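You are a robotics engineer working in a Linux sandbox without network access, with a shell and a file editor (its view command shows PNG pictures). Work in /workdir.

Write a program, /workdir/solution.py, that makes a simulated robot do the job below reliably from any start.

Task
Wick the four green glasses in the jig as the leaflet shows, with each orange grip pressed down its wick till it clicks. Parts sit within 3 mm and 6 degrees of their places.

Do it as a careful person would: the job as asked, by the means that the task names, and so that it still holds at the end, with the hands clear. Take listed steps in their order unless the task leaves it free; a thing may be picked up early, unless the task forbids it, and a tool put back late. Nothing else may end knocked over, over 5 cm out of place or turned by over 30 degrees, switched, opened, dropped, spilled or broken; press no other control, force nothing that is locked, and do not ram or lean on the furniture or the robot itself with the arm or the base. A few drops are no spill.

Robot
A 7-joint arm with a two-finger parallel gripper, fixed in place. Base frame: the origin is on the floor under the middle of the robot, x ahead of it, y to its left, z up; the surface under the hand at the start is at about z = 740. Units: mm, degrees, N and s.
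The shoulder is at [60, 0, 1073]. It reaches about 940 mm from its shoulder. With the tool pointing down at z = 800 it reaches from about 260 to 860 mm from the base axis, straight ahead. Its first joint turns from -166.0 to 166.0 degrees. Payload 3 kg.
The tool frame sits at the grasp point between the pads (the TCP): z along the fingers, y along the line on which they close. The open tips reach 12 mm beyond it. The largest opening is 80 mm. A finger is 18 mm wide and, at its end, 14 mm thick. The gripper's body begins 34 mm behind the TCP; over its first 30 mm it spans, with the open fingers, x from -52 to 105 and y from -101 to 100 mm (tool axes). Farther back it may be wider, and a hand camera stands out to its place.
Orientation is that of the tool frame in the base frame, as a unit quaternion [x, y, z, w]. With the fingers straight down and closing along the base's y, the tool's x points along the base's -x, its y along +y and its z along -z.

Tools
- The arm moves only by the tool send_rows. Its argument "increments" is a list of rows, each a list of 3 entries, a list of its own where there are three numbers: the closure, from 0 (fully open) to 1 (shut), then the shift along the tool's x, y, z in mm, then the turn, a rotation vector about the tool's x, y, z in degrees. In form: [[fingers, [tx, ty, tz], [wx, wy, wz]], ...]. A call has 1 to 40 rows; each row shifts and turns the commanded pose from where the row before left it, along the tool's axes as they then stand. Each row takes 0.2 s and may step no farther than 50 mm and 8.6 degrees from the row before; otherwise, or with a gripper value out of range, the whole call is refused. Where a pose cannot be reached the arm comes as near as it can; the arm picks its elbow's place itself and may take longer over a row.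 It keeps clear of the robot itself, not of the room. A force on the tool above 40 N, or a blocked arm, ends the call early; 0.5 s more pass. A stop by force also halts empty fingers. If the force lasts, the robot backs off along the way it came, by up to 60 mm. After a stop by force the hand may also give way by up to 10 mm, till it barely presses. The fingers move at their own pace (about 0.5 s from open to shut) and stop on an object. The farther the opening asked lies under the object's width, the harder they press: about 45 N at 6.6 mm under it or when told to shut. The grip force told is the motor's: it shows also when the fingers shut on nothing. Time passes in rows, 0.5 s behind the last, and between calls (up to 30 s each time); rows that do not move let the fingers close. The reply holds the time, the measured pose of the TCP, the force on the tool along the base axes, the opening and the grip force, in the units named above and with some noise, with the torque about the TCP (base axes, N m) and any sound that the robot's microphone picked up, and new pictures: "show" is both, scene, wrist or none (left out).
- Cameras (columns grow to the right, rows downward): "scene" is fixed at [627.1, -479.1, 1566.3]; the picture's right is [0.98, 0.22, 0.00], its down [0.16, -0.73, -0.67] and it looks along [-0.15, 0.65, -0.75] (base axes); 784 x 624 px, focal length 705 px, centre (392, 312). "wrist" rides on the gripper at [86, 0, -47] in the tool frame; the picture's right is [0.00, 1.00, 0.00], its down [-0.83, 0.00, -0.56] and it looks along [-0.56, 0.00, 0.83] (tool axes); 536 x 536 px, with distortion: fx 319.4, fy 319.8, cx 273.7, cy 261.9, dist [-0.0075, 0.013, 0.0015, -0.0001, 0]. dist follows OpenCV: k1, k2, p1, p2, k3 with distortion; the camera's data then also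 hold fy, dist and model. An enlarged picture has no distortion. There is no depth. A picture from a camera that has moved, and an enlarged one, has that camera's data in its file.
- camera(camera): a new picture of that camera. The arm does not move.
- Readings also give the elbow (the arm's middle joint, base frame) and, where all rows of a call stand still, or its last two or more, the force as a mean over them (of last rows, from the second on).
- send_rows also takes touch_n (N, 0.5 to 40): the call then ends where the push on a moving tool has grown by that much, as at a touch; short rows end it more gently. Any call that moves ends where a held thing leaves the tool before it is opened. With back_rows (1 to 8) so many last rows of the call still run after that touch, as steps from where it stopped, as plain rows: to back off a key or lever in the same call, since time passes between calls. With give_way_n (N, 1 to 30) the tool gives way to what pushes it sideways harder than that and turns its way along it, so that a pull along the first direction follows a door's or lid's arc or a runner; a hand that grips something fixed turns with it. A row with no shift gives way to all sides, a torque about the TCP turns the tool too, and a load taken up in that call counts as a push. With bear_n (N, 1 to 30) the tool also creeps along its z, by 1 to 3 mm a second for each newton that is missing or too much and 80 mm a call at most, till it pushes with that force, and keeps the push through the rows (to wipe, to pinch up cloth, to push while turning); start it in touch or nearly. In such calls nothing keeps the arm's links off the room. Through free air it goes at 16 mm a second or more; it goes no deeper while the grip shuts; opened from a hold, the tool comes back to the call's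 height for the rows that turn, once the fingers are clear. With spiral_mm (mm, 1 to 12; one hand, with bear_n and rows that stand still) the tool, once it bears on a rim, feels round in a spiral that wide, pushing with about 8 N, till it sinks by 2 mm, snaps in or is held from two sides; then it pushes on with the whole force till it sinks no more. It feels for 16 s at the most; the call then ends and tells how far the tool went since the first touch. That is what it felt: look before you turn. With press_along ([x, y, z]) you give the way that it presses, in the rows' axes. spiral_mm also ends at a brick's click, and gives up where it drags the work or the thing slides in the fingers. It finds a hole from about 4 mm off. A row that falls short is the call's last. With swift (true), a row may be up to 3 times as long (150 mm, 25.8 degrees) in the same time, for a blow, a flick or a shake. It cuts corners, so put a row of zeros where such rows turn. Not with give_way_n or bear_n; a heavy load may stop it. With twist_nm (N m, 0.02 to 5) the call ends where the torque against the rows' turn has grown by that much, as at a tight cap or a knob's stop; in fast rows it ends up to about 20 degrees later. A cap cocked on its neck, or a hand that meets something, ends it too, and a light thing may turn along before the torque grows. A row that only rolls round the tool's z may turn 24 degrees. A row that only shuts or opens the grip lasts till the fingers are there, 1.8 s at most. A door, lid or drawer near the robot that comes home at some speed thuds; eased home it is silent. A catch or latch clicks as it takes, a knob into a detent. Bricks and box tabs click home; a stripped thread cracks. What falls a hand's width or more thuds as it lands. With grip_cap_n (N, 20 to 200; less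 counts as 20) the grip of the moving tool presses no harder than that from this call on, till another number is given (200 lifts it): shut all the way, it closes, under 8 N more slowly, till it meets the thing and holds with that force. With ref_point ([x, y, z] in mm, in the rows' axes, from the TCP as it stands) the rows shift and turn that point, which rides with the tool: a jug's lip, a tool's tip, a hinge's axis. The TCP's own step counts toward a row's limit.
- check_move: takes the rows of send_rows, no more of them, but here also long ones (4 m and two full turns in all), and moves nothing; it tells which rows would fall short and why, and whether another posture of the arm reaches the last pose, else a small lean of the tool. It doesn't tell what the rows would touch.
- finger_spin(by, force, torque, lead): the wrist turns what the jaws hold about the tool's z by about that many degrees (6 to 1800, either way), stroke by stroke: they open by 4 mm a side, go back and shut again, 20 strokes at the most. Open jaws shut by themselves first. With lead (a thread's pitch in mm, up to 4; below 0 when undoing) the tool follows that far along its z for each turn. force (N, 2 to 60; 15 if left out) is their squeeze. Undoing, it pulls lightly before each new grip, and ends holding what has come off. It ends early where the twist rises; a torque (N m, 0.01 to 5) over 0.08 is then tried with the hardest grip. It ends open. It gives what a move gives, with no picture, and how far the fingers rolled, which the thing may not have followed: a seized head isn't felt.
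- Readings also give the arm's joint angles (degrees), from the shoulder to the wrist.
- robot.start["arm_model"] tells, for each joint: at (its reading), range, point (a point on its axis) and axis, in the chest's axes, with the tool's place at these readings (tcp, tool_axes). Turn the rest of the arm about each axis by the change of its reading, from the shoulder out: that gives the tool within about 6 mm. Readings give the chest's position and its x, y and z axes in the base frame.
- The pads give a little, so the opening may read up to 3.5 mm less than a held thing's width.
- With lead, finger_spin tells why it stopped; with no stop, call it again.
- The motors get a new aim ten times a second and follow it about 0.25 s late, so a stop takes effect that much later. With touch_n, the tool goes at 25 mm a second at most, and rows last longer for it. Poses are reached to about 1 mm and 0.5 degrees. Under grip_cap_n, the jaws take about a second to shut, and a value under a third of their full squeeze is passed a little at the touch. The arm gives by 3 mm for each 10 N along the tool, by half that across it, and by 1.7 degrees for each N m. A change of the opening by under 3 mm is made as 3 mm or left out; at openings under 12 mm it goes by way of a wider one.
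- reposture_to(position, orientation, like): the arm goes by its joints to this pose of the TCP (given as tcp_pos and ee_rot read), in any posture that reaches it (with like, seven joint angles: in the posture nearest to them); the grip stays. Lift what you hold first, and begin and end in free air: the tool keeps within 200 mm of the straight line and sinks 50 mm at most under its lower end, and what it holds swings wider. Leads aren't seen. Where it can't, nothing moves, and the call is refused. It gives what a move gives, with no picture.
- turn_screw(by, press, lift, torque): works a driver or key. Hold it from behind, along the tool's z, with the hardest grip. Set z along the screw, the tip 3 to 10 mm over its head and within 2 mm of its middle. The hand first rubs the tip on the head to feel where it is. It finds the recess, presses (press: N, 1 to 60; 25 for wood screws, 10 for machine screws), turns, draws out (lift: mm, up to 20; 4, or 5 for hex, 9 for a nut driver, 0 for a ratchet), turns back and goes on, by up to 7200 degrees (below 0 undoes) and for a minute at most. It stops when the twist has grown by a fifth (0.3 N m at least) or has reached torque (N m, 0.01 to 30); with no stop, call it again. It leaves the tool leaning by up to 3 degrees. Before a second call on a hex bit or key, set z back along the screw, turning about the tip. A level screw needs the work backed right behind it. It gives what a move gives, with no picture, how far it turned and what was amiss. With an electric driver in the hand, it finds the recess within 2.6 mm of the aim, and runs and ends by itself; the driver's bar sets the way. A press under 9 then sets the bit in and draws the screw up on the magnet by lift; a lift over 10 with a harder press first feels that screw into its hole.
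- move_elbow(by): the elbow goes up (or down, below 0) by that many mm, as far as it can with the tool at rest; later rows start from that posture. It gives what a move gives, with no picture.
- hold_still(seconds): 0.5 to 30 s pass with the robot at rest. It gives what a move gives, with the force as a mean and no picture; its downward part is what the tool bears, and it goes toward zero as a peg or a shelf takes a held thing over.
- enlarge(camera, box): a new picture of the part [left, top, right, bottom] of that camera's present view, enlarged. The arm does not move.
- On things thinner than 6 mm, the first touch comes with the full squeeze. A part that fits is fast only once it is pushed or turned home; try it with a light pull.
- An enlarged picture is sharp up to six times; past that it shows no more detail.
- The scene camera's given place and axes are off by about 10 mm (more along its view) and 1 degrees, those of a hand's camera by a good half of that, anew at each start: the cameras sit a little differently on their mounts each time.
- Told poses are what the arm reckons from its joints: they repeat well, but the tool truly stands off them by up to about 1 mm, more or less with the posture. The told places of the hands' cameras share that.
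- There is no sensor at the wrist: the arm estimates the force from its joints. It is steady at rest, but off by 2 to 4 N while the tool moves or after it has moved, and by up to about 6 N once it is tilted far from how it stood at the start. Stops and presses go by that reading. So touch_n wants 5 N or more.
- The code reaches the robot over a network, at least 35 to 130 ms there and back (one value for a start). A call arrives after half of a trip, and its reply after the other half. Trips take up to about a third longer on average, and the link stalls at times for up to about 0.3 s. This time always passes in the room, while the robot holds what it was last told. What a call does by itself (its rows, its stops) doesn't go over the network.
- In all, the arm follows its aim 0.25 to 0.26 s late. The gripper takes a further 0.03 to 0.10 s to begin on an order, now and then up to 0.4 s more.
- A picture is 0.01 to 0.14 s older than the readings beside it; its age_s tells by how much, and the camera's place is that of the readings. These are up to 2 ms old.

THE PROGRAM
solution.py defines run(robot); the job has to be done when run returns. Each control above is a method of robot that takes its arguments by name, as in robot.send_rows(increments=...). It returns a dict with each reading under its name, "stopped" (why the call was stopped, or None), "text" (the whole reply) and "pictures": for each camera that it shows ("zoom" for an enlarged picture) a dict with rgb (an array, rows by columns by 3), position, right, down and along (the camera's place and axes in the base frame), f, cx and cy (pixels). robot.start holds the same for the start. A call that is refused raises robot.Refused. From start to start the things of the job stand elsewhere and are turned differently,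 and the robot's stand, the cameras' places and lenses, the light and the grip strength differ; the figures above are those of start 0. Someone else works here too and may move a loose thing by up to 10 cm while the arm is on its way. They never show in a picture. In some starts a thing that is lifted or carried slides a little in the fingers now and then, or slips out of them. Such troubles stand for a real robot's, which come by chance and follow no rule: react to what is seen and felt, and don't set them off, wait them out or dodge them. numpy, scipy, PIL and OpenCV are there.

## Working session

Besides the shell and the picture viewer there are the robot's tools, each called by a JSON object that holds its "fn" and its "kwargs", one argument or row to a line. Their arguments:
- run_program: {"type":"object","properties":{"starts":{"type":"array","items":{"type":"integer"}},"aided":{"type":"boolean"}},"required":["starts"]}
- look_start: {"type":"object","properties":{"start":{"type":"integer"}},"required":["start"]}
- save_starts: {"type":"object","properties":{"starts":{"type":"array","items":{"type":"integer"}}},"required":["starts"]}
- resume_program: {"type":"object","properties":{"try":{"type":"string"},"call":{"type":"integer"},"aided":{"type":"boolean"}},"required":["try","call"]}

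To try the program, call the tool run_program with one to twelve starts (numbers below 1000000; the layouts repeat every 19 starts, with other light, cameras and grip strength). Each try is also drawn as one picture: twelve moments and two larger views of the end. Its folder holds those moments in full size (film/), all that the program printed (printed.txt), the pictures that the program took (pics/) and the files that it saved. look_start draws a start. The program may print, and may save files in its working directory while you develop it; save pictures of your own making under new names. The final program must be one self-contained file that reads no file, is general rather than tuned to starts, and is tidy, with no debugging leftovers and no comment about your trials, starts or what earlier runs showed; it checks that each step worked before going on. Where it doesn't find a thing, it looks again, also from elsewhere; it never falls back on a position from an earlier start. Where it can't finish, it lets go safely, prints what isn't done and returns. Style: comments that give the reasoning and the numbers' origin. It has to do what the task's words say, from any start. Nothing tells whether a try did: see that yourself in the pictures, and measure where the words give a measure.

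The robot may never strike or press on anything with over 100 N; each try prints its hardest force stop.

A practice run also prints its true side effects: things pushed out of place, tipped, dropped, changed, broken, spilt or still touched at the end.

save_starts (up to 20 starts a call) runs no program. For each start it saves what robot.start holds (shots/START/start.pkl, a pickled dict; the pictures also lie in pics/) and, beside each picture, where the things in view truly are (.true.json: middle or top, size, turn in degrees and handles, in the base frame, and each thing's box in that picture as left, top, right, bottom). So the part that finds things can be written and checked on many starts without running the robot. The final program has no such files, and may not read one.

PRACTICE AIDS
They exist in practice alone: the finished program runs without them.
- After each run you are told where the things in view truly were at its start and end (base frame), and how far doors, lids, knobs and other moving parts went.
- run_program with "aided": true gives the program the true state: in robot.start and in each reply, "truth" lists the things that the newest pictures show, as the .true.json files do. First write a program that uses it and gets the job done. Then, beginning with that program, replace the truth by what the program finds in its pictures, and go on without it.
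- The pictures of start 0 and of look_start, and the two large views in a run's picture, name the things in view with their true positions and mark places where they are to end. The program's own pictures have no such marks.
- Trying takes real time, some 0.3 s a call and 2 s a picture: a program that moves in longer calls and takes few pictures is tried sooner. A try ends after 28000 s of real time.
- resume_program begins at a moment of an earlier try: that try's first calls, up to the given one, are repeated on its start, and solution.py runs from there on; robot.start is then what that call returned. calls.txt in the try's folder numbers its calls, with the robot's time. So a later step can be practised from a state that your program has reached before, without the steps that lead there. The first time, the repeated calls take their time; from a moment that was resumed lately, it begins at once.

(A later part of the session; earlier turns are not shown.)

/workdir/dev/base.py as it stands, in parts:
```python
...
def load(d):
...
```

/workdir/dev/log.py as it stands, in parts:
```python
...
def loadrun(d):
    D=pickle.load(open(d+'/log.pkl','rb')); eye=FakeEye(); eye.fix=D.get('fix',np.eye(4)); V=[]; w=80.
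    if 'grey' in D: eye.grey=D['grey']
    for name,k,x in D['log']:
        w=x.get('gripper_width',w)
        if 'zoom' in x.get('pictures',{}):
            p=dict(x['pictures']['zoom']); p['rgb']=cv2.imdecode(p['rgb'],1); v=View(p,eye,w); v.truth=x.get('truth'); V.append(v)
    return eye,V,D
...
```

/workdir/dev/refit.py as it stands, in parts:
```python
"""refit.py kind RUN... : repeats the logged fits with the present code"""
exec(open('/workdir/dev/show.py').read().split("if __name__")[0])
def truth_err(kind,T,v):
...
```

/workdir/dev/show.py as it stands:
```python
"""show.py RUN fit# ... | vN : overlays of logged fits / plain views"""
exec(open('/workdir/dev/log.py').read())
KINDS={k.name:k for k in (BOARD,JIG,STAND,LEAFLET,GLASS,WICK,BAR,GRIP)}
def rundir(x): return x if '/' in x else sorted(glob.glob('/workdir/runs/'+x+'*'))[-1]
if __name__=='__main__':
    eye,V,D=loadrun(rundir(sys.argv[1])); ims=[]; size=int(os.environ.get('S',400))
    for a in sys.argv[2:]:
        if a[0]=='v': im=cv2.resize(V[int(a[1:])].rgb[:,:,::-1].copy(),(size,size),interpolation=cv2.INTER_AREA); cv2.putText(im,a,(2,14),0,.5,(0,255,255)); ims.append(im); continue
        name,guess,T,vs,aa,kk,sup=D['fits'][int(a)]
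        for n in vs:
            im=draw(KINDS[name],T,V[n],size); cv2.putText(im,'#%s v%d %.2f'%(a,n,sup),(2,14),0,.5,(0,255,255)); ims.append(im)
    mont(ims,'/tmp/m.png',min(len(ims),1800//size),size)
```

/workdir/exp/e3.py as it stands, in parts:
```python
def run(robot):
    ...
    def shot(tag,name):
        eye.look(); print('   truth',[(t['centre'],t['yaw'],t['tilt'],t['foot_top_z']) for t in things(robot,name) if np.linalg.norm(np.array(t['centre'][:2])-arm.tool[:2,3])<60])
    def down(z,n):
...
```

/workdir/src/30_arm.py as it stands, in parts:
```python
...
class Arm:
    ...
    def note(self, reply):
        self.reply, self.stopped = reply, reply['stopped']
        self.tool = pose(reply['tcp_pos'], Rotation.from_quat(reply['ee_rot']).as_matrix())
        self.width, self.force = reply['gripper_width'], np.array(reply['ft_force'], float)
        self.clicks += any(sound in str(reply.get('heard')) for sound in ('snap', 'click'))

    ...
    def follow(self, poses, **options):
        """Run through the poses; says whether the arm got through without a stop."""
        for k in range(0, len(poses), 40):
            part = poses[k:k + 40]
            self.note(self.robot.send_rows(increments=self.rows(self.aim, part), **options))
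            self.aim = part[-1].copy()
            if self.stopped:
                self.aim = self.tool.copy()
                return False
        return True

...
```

```bash
cd /workdir; cat $(ls -d runs/* | tail -1)/steps.txt | cut -c1-150 | tail -n +22
```

```text
      fit#6 jig v29 sup 0.74 moved [ 0.   1.3 -0. ] 0.0deg err [ 0.6  0.3 -0.3] tilt 0.0/0
   touch 7 above goal 5.8 F [-1.5 -0.3  0.3]  
      fit#7 glass v30 sup 0.96 moved [ 0.5 -0.3  0.3] 0.1deg err [ 0.  0. -0.] tilt 0.1/0
PICK glass [-357, 61, 782.8] tilt 0 hand [73, 0, 0] key [0. 0. 0.] open 68 site 2 [-3, 0, 0] cost 0.0 call 74
      fit#8 glass v31 sup 0.64 moved [-0.4  0.  -0. ] 0.2deg err [-0.   0.5 -0.2] tilt 0.1/0
   width 51.8 24.2
      fit#9 glass v32 sup 0.85 moved [-1.  -0.1  1.5] 1.5deg err [-1.  -0.2  1.2] tilt 1.6/0
      fit#10 jig v32 sup 0.74 moved [-0.1  0.1 -0. ] 0.0deg err [ 0.5  0.4 -0.3] tilt 0.0/0
   touch 7 above goal 5.7 F [-0.3 -1.4  1.2]  
      fit#11 glass v33 sup 0.91 moved [ 0.1 -0.4 -0.1] 0.1deg err [-0.4 -0.  -0.4] tilt 0.1/0
PICK glass [-124, 96, 782.7] tilt 0 hand [48, 0, 0] key [0. 0. 0.] open 68 site 3 [4, 0, 0] cost 0.0 call 86
      fit#12 glass v34 sup 0.71 moved [ 0.1 -0.2 -0. ] 0.1deg err [ 0.3 -0.2 -0.3] tilt 0.2/0
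   width 51.8 23.6
      fit#13 glass v35 sup 0.91 moved [-1.2  0.1  1.1] 0.7deg err [-1.2  0.2  0.3] tilt 0.8/0
      fit#14 jig v35 sup 0.78 moved [-0.1  0.1 -0. ] 0.0deg err [ 0.4  0.5 -0.3] tilt 0.0/0
   touch 7 above goal 5.4 F [-4.2 -0.8  2. ]  
      fit#15 glass v36 sup 0.91 moved [ 0.9 -1.1  0. ] 0.0deg err [ 0.3 -0.5 -0.3] tilt 0.0/0
PICK wick [318, -61, 805.2] tilt 0 hand [-5, 0, 0] key [0. 0. 0.] open 19.0 site 0 [40, 0, 0] cost 0.0 call 98
      fit#16 wick v37 sup 1.00 moved [ 0.3  0.1 -0. ] 0.1deg err [ 0.3 -0.4  0.2] tilt 0.2/0
   width 2.0 23.6
      fit#17 wick v38 sup 0.77 moved [-0.   0.  -0.5] 0.4deg err [1.1 0.2 1.2] tilt 0.6/0
      fit#18 glass v38 sup 0.95 moved [0.4 0.3 0. ] 0.0deg err [-0.1  0.7 -0.4] tilt 0.1/0
   touch 7 above goal 7.2 F [-3.3  0.2  2.2]  
   touch 7 above goal 7.3 F [-2.6  1.1  1.1]  
   touch 10 above goal 7.3 F [-2.5  1.1 -0.4]  
  !! put_in the wick would not go in | t 226.6 tcp [-122, -1, 914.3] w 2.0
      fit#19 wick v39 sup 0.77 moved [-0.9 -0.8 -0.7] 1.8deg err [ 0.1 -0.2  3.9] tilt 1.5/1
      fit#20 glass v39 sup 0.95 moved [-0.1 -0.2 -0. ] 0.0deg err [-0.2  0.5 -0.4] tilt 0.1/0
   touch 7 above goal 11.1 F [-2.9 -0.1 -1.1]  
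   touch 7 above goal 11.1 F [-2.  -0.2 -0.9]  
   touch 10 above goal 10.8 F [-2.8  1.3  0.8]  
  !! put_in the wick would not go in | t 239.2 tcp [-123, -2, 914.9] w 1.7
   PUT DOWN [-299, 33, 752.0] tilt 2
   touch 7 above goal 13.8 F [-2.9  0.1  1. ]  
   inspect wick [-299, 35, 800.3] v42 sup 0.99 [1.   0.99 1.  ] err [0.2 0.8 1.3] tilt 0.1/0
PICK wick [-299, 35, 800.3] tilt 0 hand [58, 0, 0] key [0. 0. 0.] open 19.0 site 0 [37, 0, 0] cost 0.0 call 129
      fit#21 wick v43 sup 0.99 moved [ 0.2  0.3 -0. ] 0.0deg err [0.5 1.1 1.2] tilt 0.1/0
   width 2.0 24.0
      fit#22 wick v44 sup 0.69 moved [-0.8 -0.1 -0.3] 1.0deg err [-0.4  0.4  1.2] tilt 1.1/0
      fit#23 glass v44 sup 0.95 moved [-0.1  0.1  0. ] 0.0deg err [-0.2 -0.4 -0.4] tilt 0.1/0
   touch 7 above goal 7.9 F [-1.8 -0.2  0.4]  
   touch 7 above goal 7.9 F [-2.   0.8  1.3]  
   touch 10 above goal 7.9 F [-1.8 -0.4  0.3]  
  !! put_in the wick would not go in | t 283.8 tcp [-122, -1, 913.9] w 2.0
      fit#24 wick v45 sup 0.80 moved [-0.9 -0.6 -0.7] 1.8deg err [-0.5 -0.   4.2] tilt 1.7/0
      fit#25 glass v45 sup 0.96 moved [-0.1 -0.1 -0. ] 0.0deg err [-0.3  0.5 -0.4] tilt 0.1/0
   touch 7 above goal 11.2 F [-1.8 -0.8  1.7]  
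   touch 7 above goal 11.2 F [-1.7 -1.   1.5]  
   touch 10 above goal 11.1 F [-1.6 -0.2  0. ]  
  !! put_in the wick would not go in | t 296.4 tcp [-121, 0, 914.1] w 2.0
   PUT DOWN [-299, 33, 752.0] tilt 2
   touch 7 above goal 13.6 F [-1.5  0.4 -0.8]  
   inspect wick [-298, 33, 800.2] v48 sup 1.00 [1.   0.99 1.  ] err [0.8 0.4 1.2] tilt 0.1/0
PICK wick [-298, 33, 800.2] tilt 0 hand [60, 0, 0] key [0. 0. 0.] open 19.0 site 0 [39, 0, 0] cost 0.0 call 160
      fit#26 wick v49 sup 1.00 moved [-0.2  0.1 -0. ] 0.0deg err [0.6 0.5 1.2] tilt 0.1/0
   width 2.0 24.4
      fit#27 wick v50 sup 0.88 moved [-0.2 -0.2  1.2] 2.1deg err [ 0.8 -0.1  3.3] tilt 1.9/1
      fit#28 glass v50 sup 0.97 moved [0.4 0.  0. ] 0.0deg err [ 0.1 -0.5 -0.4] tilt 0.1/0
   touch 7 above goal 9.3 F [-1.7  0.   0.9]  
   touch 7 above goal 9.5 F [-1.8  0.8 -1.1]  
   touch 10 above goal 9.5 F [-1.   1.3  0.7]  
  !! put_in the wick would not go in | t 340.9 tcp [-123, -2, 912.3] w 2.0
      fit#29 wick v51 sup 0.83 moved [-1.3 -1.  -2. ] 1.6deg err [-0.1 -0.3  4.7] tilt 1.5/1
      fit#30 glass v51 sup 0.96 moved [-0.3 -0.1 -0. ] 0.0deg err [-0.3  0.4 -0.4] tilt 0.1/0
   touch 7 above goal 11.5 F [-1.1  0.1  0.8]  
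   touch 7 above goal 11.3 F [-1.   1.1  1.2]  
   touch 10 above goal 11.2 F [-1.3  0.9  1.3]  
  !! put_in the wick would not go in | t 353.5 tcp [-123, -1, 914.5] w 1.7
   PUT DOWN [-299, 32, 752.2] tilt 3
   touch 7 above goal 14.1 F [-2.5  0.2  0.1]  
   inspect wick [-299, 34, 800.1] v54 sup 1.00 [1.   0.99 1.  ] err [0.4 0.8 1.1] tilt 0.1/0
PICK wick [-299, 34, 800.1] tilt 0 hand [55, 0, 0] key [0. 0. 0.] open 19.0 site 0 [48, 0, 0] cost 0.0 call 191
      fit#31 wick v55 sup 1.00 moved [-0.   0.3 -0. ] 0.1deg err [0.4 1.1 1. ] tilt 0.1/0
   width 2.0 24.1
      fit#32 wick v56 sup 0.90 moved [-0.1 -0.1 -0.7] 0.8deg err [0.9 0.6 1.1] tilt 1.0/0
      fit#33 glass v56 sup 0.97 moved [0.6 0.3 0. ] 0.0deg err [ 0.3 -0.3 -0.4] tilt 0.1/0
   touch 7 above goal 7.2 F [-1.7  1.   1.7]  
   touch 7 above goal 7.3 F [-0.9  1.1  1.4]  
   touch 10 above goal 7.3 F [-2.8 -0.3  0.9]  
  !! put_in the wick would not go in | t 397.9 tcp [-122, -1, 915.4] w 2.0
      fit#34 wick v57 sup 0.86 moved [-0.6 -0.7 -0.8] 1.6deg err [ 0.6 -0.1  4.1] tilt 1.3/0
      fit#35 glass v57 sup 0.97 moved [-0.4  0.1 -0. ] 0.0deg err [-0.   0.8 -0.4] tilt 0.1/0
   touch 7 above goal 10.4 F [-2.2 -1.   0.4]  
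   touch 7 above goal 8.7 F [-3.3 -1.4  3.5]  
   touch 10 above goal 8.7 F [-1.3 -0.4  0.6]  
  !! put_in the wick would not go in | t 411.0 tcp [-122, -1, 915.8] w 1.7
   PUT DOWN [-299, 33, 752.0] tilt 2
   touch 7 above goal 12.9 F [-2.2 -0.9  0.8]  
   inspect wick [-299, 32, 800.2] v60 sup 0.97 [1.   0.93 0.99] err [0.3 0.4 1.2] tilt 0.1/0
PICK wick [-299, 32, 800.2] tilt 0 hand [66, 0, 0] key [0. 0. 0.] open 19.0 site 0 [39, 0, 0] cost 0.0 call 222
      fit#36 wick v61 sup 1.00 moved [-0.1  0.  -0. ] 0.1deg err [0.2 0.5 1.1] tilt 0.2/0
   width 2.0 24.2
      fit#37 wick v62 sup 0.80 moved [-0.1 -0.  -0.5] 0.6deg err [0.5 0.5 1. ] tilt 0.5/0
      fit#38 glass v62 sup 0.96 moved [-0.1 -0.4 -0. ] 0.0deg err [-0.1  0.4 -0.4] tilt 0.1/0
   touch 7 above goal 7.7 F [-1.8  0.2  1.1]  
   touch 7 above goal 7.8 F [-2.5  0.1  1.4]  
   touch 10 above goal 7.9 F [-2.3 -0.6 -0.3]  
  !! put_in the wick would not go in | t 455.5 tcp [-122, -1, 914.4] w 2.0
      fit#39 wick v63 sup 0.83 moved [-0.9 -0.7  1.1] 2.8deg err [ 0.3 -0.8  6.6] tilt 2.8/0
      fit#40 glass v63 sup 0.95 moved [ 0.1 -0.  -0. ] 0.0deg err [-0.1  0.4 -0.4] tilt 0.1/0
   touch 7 above goal 13.5 F [-2.2 -0.4  1.3]  
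   touch 7 above goal 13.4 F [-1.5 -0.7  2.6]  
   touch 10 above goal 13.3 F [-2.6 -1.4  3.6]  
  !! put_in the wick would not go in | t 467.4 tcp [-122, -1, 912.9] w 1.7
cpu {'look': 2, 'calibrate': 3, 'set_up': 11, 'way': 3, 'travel': 4, 'inspect': 4, 'count_in': 9, 'put_in': 3, 'advance': 9, 'put_down': 2} views 64
```

```bash
cd /workdir; cat > dev/track.py <<'E'
"""track.py RUN kind from to : the nearest such thing against the tool, call by call"""
exec(open('/workdir/dev/show.py').read().split("if __name__")[0])
D=pickle.load(open(rundir(sys.argv[1])+'/log.pkl','rb'))
for i,(n,k,q) in list(enumerate(D['log']))[int(sys.argv[3]):int(sys.argv[4])]:
    if 'tcp_pos' not in q: continue
    C=[t for t in q.get('truth',[]) if t['name'].split()[-1]==sys.argv[2]]; p=np.array(q['tcp_pos'])
    t=min(C,key=lambda t:np.linalg.norm(t['centre']-p)) if C else None
    print(i,'t',q['t'],len(k.get('increments',[])),k.get('touch_n',''),p,'w',q['gripper_width'],t and (np.array(t['centre'])-p,t['foot_top_z'],t['yaw'],t['tilt']),q.get('heard',''),(q['stopped'] or '')[:90].replace('the force on the tool changed by as much as was asked; the commanded pose n','touch'))
E
python3 dev/track.py 014 wick 98 128
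```

```text
98 t 206.6 11  [683.  -36.9 894. ] w 19.6 (array([  1. ,   0.9, -89. ]), [758.0, 853.0], -45.0, 0)  
100 t 207.9 3  [683.6 -36.8 878.9] w 19.6 (array([  0.4,   0.8, -73.9]), [758.0, 853.0], -45.0, 0)  
101 t 210.5 10 7 [683.5 -36.2 839.3] w 19.6 (array([  0.5,   0.2, -34.3]), [758.0, 853.0], -45.0, 0)  
102 t 211.4 1  [683.7 -36.3 839.8] w 2.0 (array([  0.3,   0.3, -33.8]), [758.0, 853.0], -37.0, 0)  
103 t 216.4 21  [416.7 318.6 930.4] w 2.0 (array([ -0.7,   0.4, -36.4]), [847.0, 942.0], 17.0, 0)  
105 t 218.1 5  [416.4 318.3 914.8] w 2.0 (array([ -0.4,   0.7, -36.8]), [830.0, 926.0], 17.0, 0)  
106 t 221.8 17 7 [416.1 318.2 858.5] w 2.0 (array([ -0.1,  -0.2, -38.5]), [773.0, 868.0], 17.0, 0)  stopped in row 16: the force on the tool changed by as much as was asked; the commanded po
107 t 223.0 5 7 [415.9 317.8 858.6] w 2.0 (array([  0.1,   0.2, -38.6]), [773.0, 868.0], 18.0, 0)  stopped in row 3: the force on the tool changed by as much as was asked; the commanded pos
108 t 224.4 5 10 [416.  317.8 858.6] w 2.0 (array([  0. ,   0.2, -38.6]), [773.0, 868.0], 18.0, 0)  stopped in row 4: the force on the tool changed by as much as was asked; the commanded pos
109 t 226.6 8  [415.6 316.6 914.3] w 2.0 (array([ -0.6,   0.4, -39.3]), [828.0, 923.0], 18.0, 0)  
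110 t 227.9 4  [415.5 316.8 944.2] w 2.0 (array([ -0.5,   0.2, -40.2]), [857.0, 952.0], 18.0, 0)  
111 t 229.8 6  [414.1 318.  930.2] w 2.0 (array([ -0.1,   0. , -40.2]), [842.0, 937.0], 17.0, 1)  
113 t 231.4 5  [415.3 317.3 915. ] w 2.0 (array([  0.7,   0.7, -41. ]), [826.0, 922.0], 17.0, 2)  
114 t 234.5 17 7 [415.8 317.5 863.1] w 2.0 (array([  0.2,   0.5, -41.1]), [774.0, 870.0], 17.0, 2)  stopped in row 12: the force on the tool changed by as much as was asked; the commanded po
115 t 235.7 7 7 [416.  316.8 863.1] w 2.0 (array([  0. ,   1.2, -41.1]), [774.0, 870.0], 18.0, 2)  stopped in row 3: the force on the tool changed by as much as was asked; the commanded pos
116 t 237.0 7 10 [415.7 317.5 862.8] w 2.0 (array([  0.3,   0.5, -40.8]), [774.0, 869.0], 18.0, 1)  stopped in row 4: the force on the tool changed by as much as was asked; the commanded pos
117 t 239.2 8  [414.4 316.9 914.9] w 1.7 (array([  0.6,   1.1, -40.9]), [826.0, 922.0], 18.0, 2)  
118 t 240.5 4  [414.7 316.9 944.9] w 1.7 (array([  0.3,   1.1, -40.9]), [856.0, 952.0], 18.0, 2)  
119 t 243.8 13  [316.  468.2 855.5] w 1.7 (array([ -1. ,  -0.2, -41.5]), [767.0, 862.0], 37.0, 0)  
120 t 245.7 11 7 [316.6 469.  841. ] w 1.7 (array([ -1.6,  -1. , -41. ]), [752.0, 847.0], 37.0, 1)  stopped in row 7: the force on the tool changed by as much as was asked; the commanded pos
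121 t 246.7 1  [316.6 468.  841. ] w 15.7 (array([ -1.6,  -1. , -41. ]), [752.0, 847.0], 37.0, 0)  
122 t 248.5 6  [316.  467.8 896.1] w 15.7 (array([ -1. ,  -0.8, -97.1]), [752.0, 847.0], 37.0, 0)  
123 t 250.3 6  [300.2 435.6 940.1] w 15.7 (array([  14.8,   31.4, -141.1]), [752.0, 847.0], 37.0, 0)  
125 t 254.6 18  [347. 451. 940.] w 15.7 (array([ -32.,   16., -141.]), [752.0, 847.0], 37.0, 0)  
127 t 261.2 29  [284.7 483.6 940.8] w 15.7 (array([  30.3,  -16.6, -141.8]), [752.0, 847.0], 37.0, 0)  
```

```bash
cd /workdir && wc -l src/*.py exp/*.py && cat src/00_head.py src/10_geom.py src/15_shapes.py
```

```text
    9 src/00_head.py
   85 src/10_geom.py
  104 src/15_shapes.py
  125 src/20_view.py
  201 src/25_fit.py
  119 src/30_arm.py
  165 src/40_bench.py
  193 src/50_plan.py
  372 src/60_job.py
   28 exp/common.py
   62 exp/dbg.py
   27 exp/e1.py
   20 exp/e2.py
   35 exp/e3.py
    5 exp/e4.py
 1550 total
"""Wick four candle glasses in their jig."""
import itertools

import cv2
import numpy as np
from scipy import ndimage
from scipy.optimize import least_squares
from scipy.spatial import cKDTree
from scipy.spatial.transform import Rotation
# ---------------------------------------------------------------- poses (4 x 4, mm and degrees)

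UP = np.array([0., 0., 1.])


def unit(v):
    return np.asarray(v, float) / np.linalg.norm(v)


def turn(rotvec):
    return Rotation.from_rotvec(np.asarray(rotvec, float), degrees=True).as_matrix()


def turn_of(R):
    return Rotation.from_matrix(R).as_rotvec(degrees=True)


def pose(p=(0, 0, 0), R=None):
    T = np.eye(4)
    T[:3, 3] = p
    if R is not None:
        T[:3, :3] = R
    return T


def inv(T):
    return pose(-T[:3, :3].T @ T[:3, 3], T[:3, :3].T)


def apply(T, points):
    return np.asarray(points, float) @ T[:3, :3].T + T[:3, 3]


def shifted(T, by):
    return pose(T[:3, 3] + by, T[:3, :3])


def flat(p, yaw):
    """Pose of something that stands upright at p."""
    return pose(p, turn([0, 0, yaw]))


def heading(v):
    return float(np.degrees(np.arctan2(v[1], v[0])))


def level(yaw):
    """The horizontal unit vector with that heading."""
    return np.array([np.cos(np.radians(yaw)), np.sin(np.radians(yaw)), 0.])


def wrap(angle):
    return (angle + 180.) % 360. - 180.


def angle_between(a, b):
    return float(np.degrees(np.arccos(np.clip(unit(a) @ unit(b), -1, 1))))


def swing(a, b):
    """The least turn that takes direction a to direction b."""
    axis = np.cross(a, b)
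    if np.linalg.norm(axis) < 1e-9:
        axis = np.cross(a, [.6, .48, .64])
    return turn(unit(axis) * angle_between(a, b))


def hand(yaw, pitch=0., roll=0.):
    """Tool axes: fingers down, camera looking towards yaw. Pitch above 0 lifts the camera's side."""
    return turn([0, 0, yaw]) @ np.diag([-1., 1., -1.]) @ turn([0, pitch, 0]) @ turn([roll, 0, 0])


def hand_angles(R):
    """Yaw, pitch and roll as hand() takes them."""
    yaw, pitch, roll = Rotation.from_matrix(R @ np.diag([-1., 1., -1.])).as_euler('ZYX', degrees=True)
    return yaw, pitch, -roll


def ring(radius, z, n=48):
    a = np.linspace(0, 2 * np.pi, n, endpoint=False)
    return np.stack([radius * np.cos(a), radius * np.sin(a), np.full(n, float(z))], 1)


def corners(low, high):
    return np.array(list(itertools.product(*zip(low, high))), float)
# ---------------------------------------------------------------- the kit and the hand
# Sizes in mm, measured on the kit. A thing's origin is the middle of its underside, z is its up.

def ramp(x, zero, one):
    return np.clip((x - zero) / (one - zero), 0, 1)


def drum(radius, low, high, top_radius=None):
    return np.vstack([ring(radius, low), ring(top_radius or radius, high)])


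def block(length, width, low, high):
    return corners((-length / 2, -width / 2, low), (length / 2, width / 2, high))


class Kind:
    """A sort of thing: its convex pieces, its holes (middle, radius, side) and measures of a pixel's tones.

    looks (or else also) rises by 1 or more across a clear edge into it; stands_out tells it from all else (0 to 1).
    """

    def __init__(self, name, size, pieces, looks, holes=(), stands_out=None, also=None):
        self.name, self.size, self.pieces, self.holes = name, size, pieces, holes
        self.looks, self.stands_out, self.also = looks, stands_out or looks, also
        self.round = size[0] == size[1]
        self.middle = np.array([0, 0, size[2] / 2])
        self.boxes = np.array([(piece.min(0), piece.max(0)) for piece in pieces])
        self.skin = np.vstack([skin_of(piece) for piece in pieces])


def skin_of(piece, gap=3.5):
    """Points on the surface of a block or drum, for clearance checks."""
    low, high = piece.min(0), piece.max(0)
    gap = max(gap, (high - low).max() / 70)
    axes = [np.linspace(a, b, int(np.ceil((b - a) / gap)) + 1) for a, b in zip(low, high)]
    grid = np.stack(np.meshgrid(*axes, indexing='ij'), -1).reshape(-1, 3)
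    if len(piece) == 8:
        return grid[((grid == low) | (grid == high)).any(1)]
    lids = grid[((grid[:, 2] == low[2]) | (grid[:, 2] == high[2])) & (np.hypot(grid[:, 0], grid[:, 1]) < high[0])]
    return np.vstack([lids] + [ring(high[0], z, max(6, int(7 * high[0] / gap))) for z in axes[2]])


POCKETS = 82. * np.array([-1.5, -.5, .5, 1.5])      # along the jig
STAND_HOLES = 44. * np.array([-1.5, -.5, .5, 1.5])
STAND_FLOOR = 6.                                    # where a wick's tab rests in the stand
BAR_STEP = 5.                                       # the step under a bar, which drops into the glass

# Tones are natural logs against the grey board: red = R/G, blue = B/G, light = G. The limits lie
# about half way between each material and its neighbours (red, blue, light):
# jig .5 -.3 -.3; stand .35 -.5 .5; bar .13 -.3 .8; grip .65 -1.3 .3; table .13 0 .4; mat -.4 0 .3.
BOARD = Kind('board', (800, 330, 12), [block(800, 330, 11.9, 12)],
             lambda red, blue, light: -(light / 2 + 3 * abs(red + .03)) / .3,
             stands_out=lambda red, blue, light: ramp(light / 2 + 3 * abs(red + .03), .8, -.1))
JIG = Kind('jig', (345, 85, 28), [block(345, 85, 2, 28)],
           lambda red, blue, light: ramp(red, .15, .35) * ramp(light, .7, .3) * ramp(blue, -.9, -.6),
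           [((x, 0, 26), 26, 1) for x in POCKETS])
STAND = Kind('stand', (180, 42, 32), [block(180, 42, 0, 32)],
             lambda red, blue, light: ramp(red, .1, .25) * ramp(blue, -.15, -.35) * ramp(light, -.7, -.3),
             [((x, 0, 31), 8.7, 1) for x in STAND_HOLES])
LEAFLET = Kind('leaflet', (420, 2, 300), [block(424, 2, 0, 300)], None)         # an A3 sheet on a card
# Glass takes red and light away from whatever lies behind it, but where it is seen at a graze it mirrors the board.
GLASS = Kind('glass', (52, 52, 62), [drum(25, 0, 62, 26)],
             lambda red, blue, light: -(light + red) / .15,
             stands_out=lambda red, blue, light: ramp(red, -.1, -.3) * ramp(light, .15, -.15),
             also=lambda red, blue, light: -np.sqrt(red ** 2 + blue ** 2 + (light + .2) ** 2 / 4) / .15)
WICK = Kind('wick', (15, 15, 95), [drum(1.5, 4, 92), drum(7.5, 0, 1), drum(1.5, 92, 95, .7)],
            lambda red, blue, light: (light + blue) / .25)
BAR = Kind('bar', (72, 16, 14),
           [block(72, 16, BAR_STEP, 14), np.vstack([block(41, 15.5, 0, 5)[1::2], block(38, 13, 0, 5)[::2]])],
           lambda red, blue, light: ramp(blue, -.06, -.18) * ramp(red, -.08, 0) * ramp(red + blue, .1, -.03)
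           * ramp(red, .55, .42),
           [((0, 0, 14), 2.1, 1), ((0, 0, 0), 5.7, -1)])
GRIP = Kind('grip', (15, 15, 16), [drum(7.5, 0, 16)],
            lambda red, blue, light: ramp(red - blue, .6, 1.4),
            [((0, 0, 16), 1.7, 1), ((0, 0, 0), 5.2, -1)])

# How high each part's underside ends above the jig's, in the leaflet's order: the pocket's floor,
# the recess in the glass's floor, the glass's rim less the bar's step, the bar's top.
SEATS = {GLASS: 14., WICK: 21., BAR: 71., GRIP: 85.}

TIP = 12.      # the fingertips' reach beyond the TCP
OPEN = 80.     # the widest opening


def finger_boxes(opening):
    """Low and high corners in the tool's axes: each finger's pad, slanting neck and root."""
    half = opening / 2
    one = np.array([[(-9, half, -6), (9, half + 14, TIP)],
                    [(-10, half, -15), (10, half + 20, -6)],
                    [(-11, half, -34), (11, half + 26, -15)]], float)
    other = one * [1, -1, 1]
    other[:, :, 1] = other[:, ::-1, 1]
    return np.vstack([one, other])


# The rest of the hand, measured in the scene camera: palm, housing, the box on its back,
# the camera and its stalk, the flange with its handle, the wrist.
BODY_BOXES = np.array([[(-21, -103, -60), (21, 103, -34)],
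                       [(-28, -103, -118), (28, 103, -60)],
                       [(-56, -18, -85), (-20, 18, -45)],
                       [(73, -15, -88), (112, 15, -49)],
                       [(20, -8, -104), (80, 8, -66)],
                       [(-50, -105, -160), (50, 105, -110)],
                       [(-60, -60, -300), (60, 60, -160)]], float)
```

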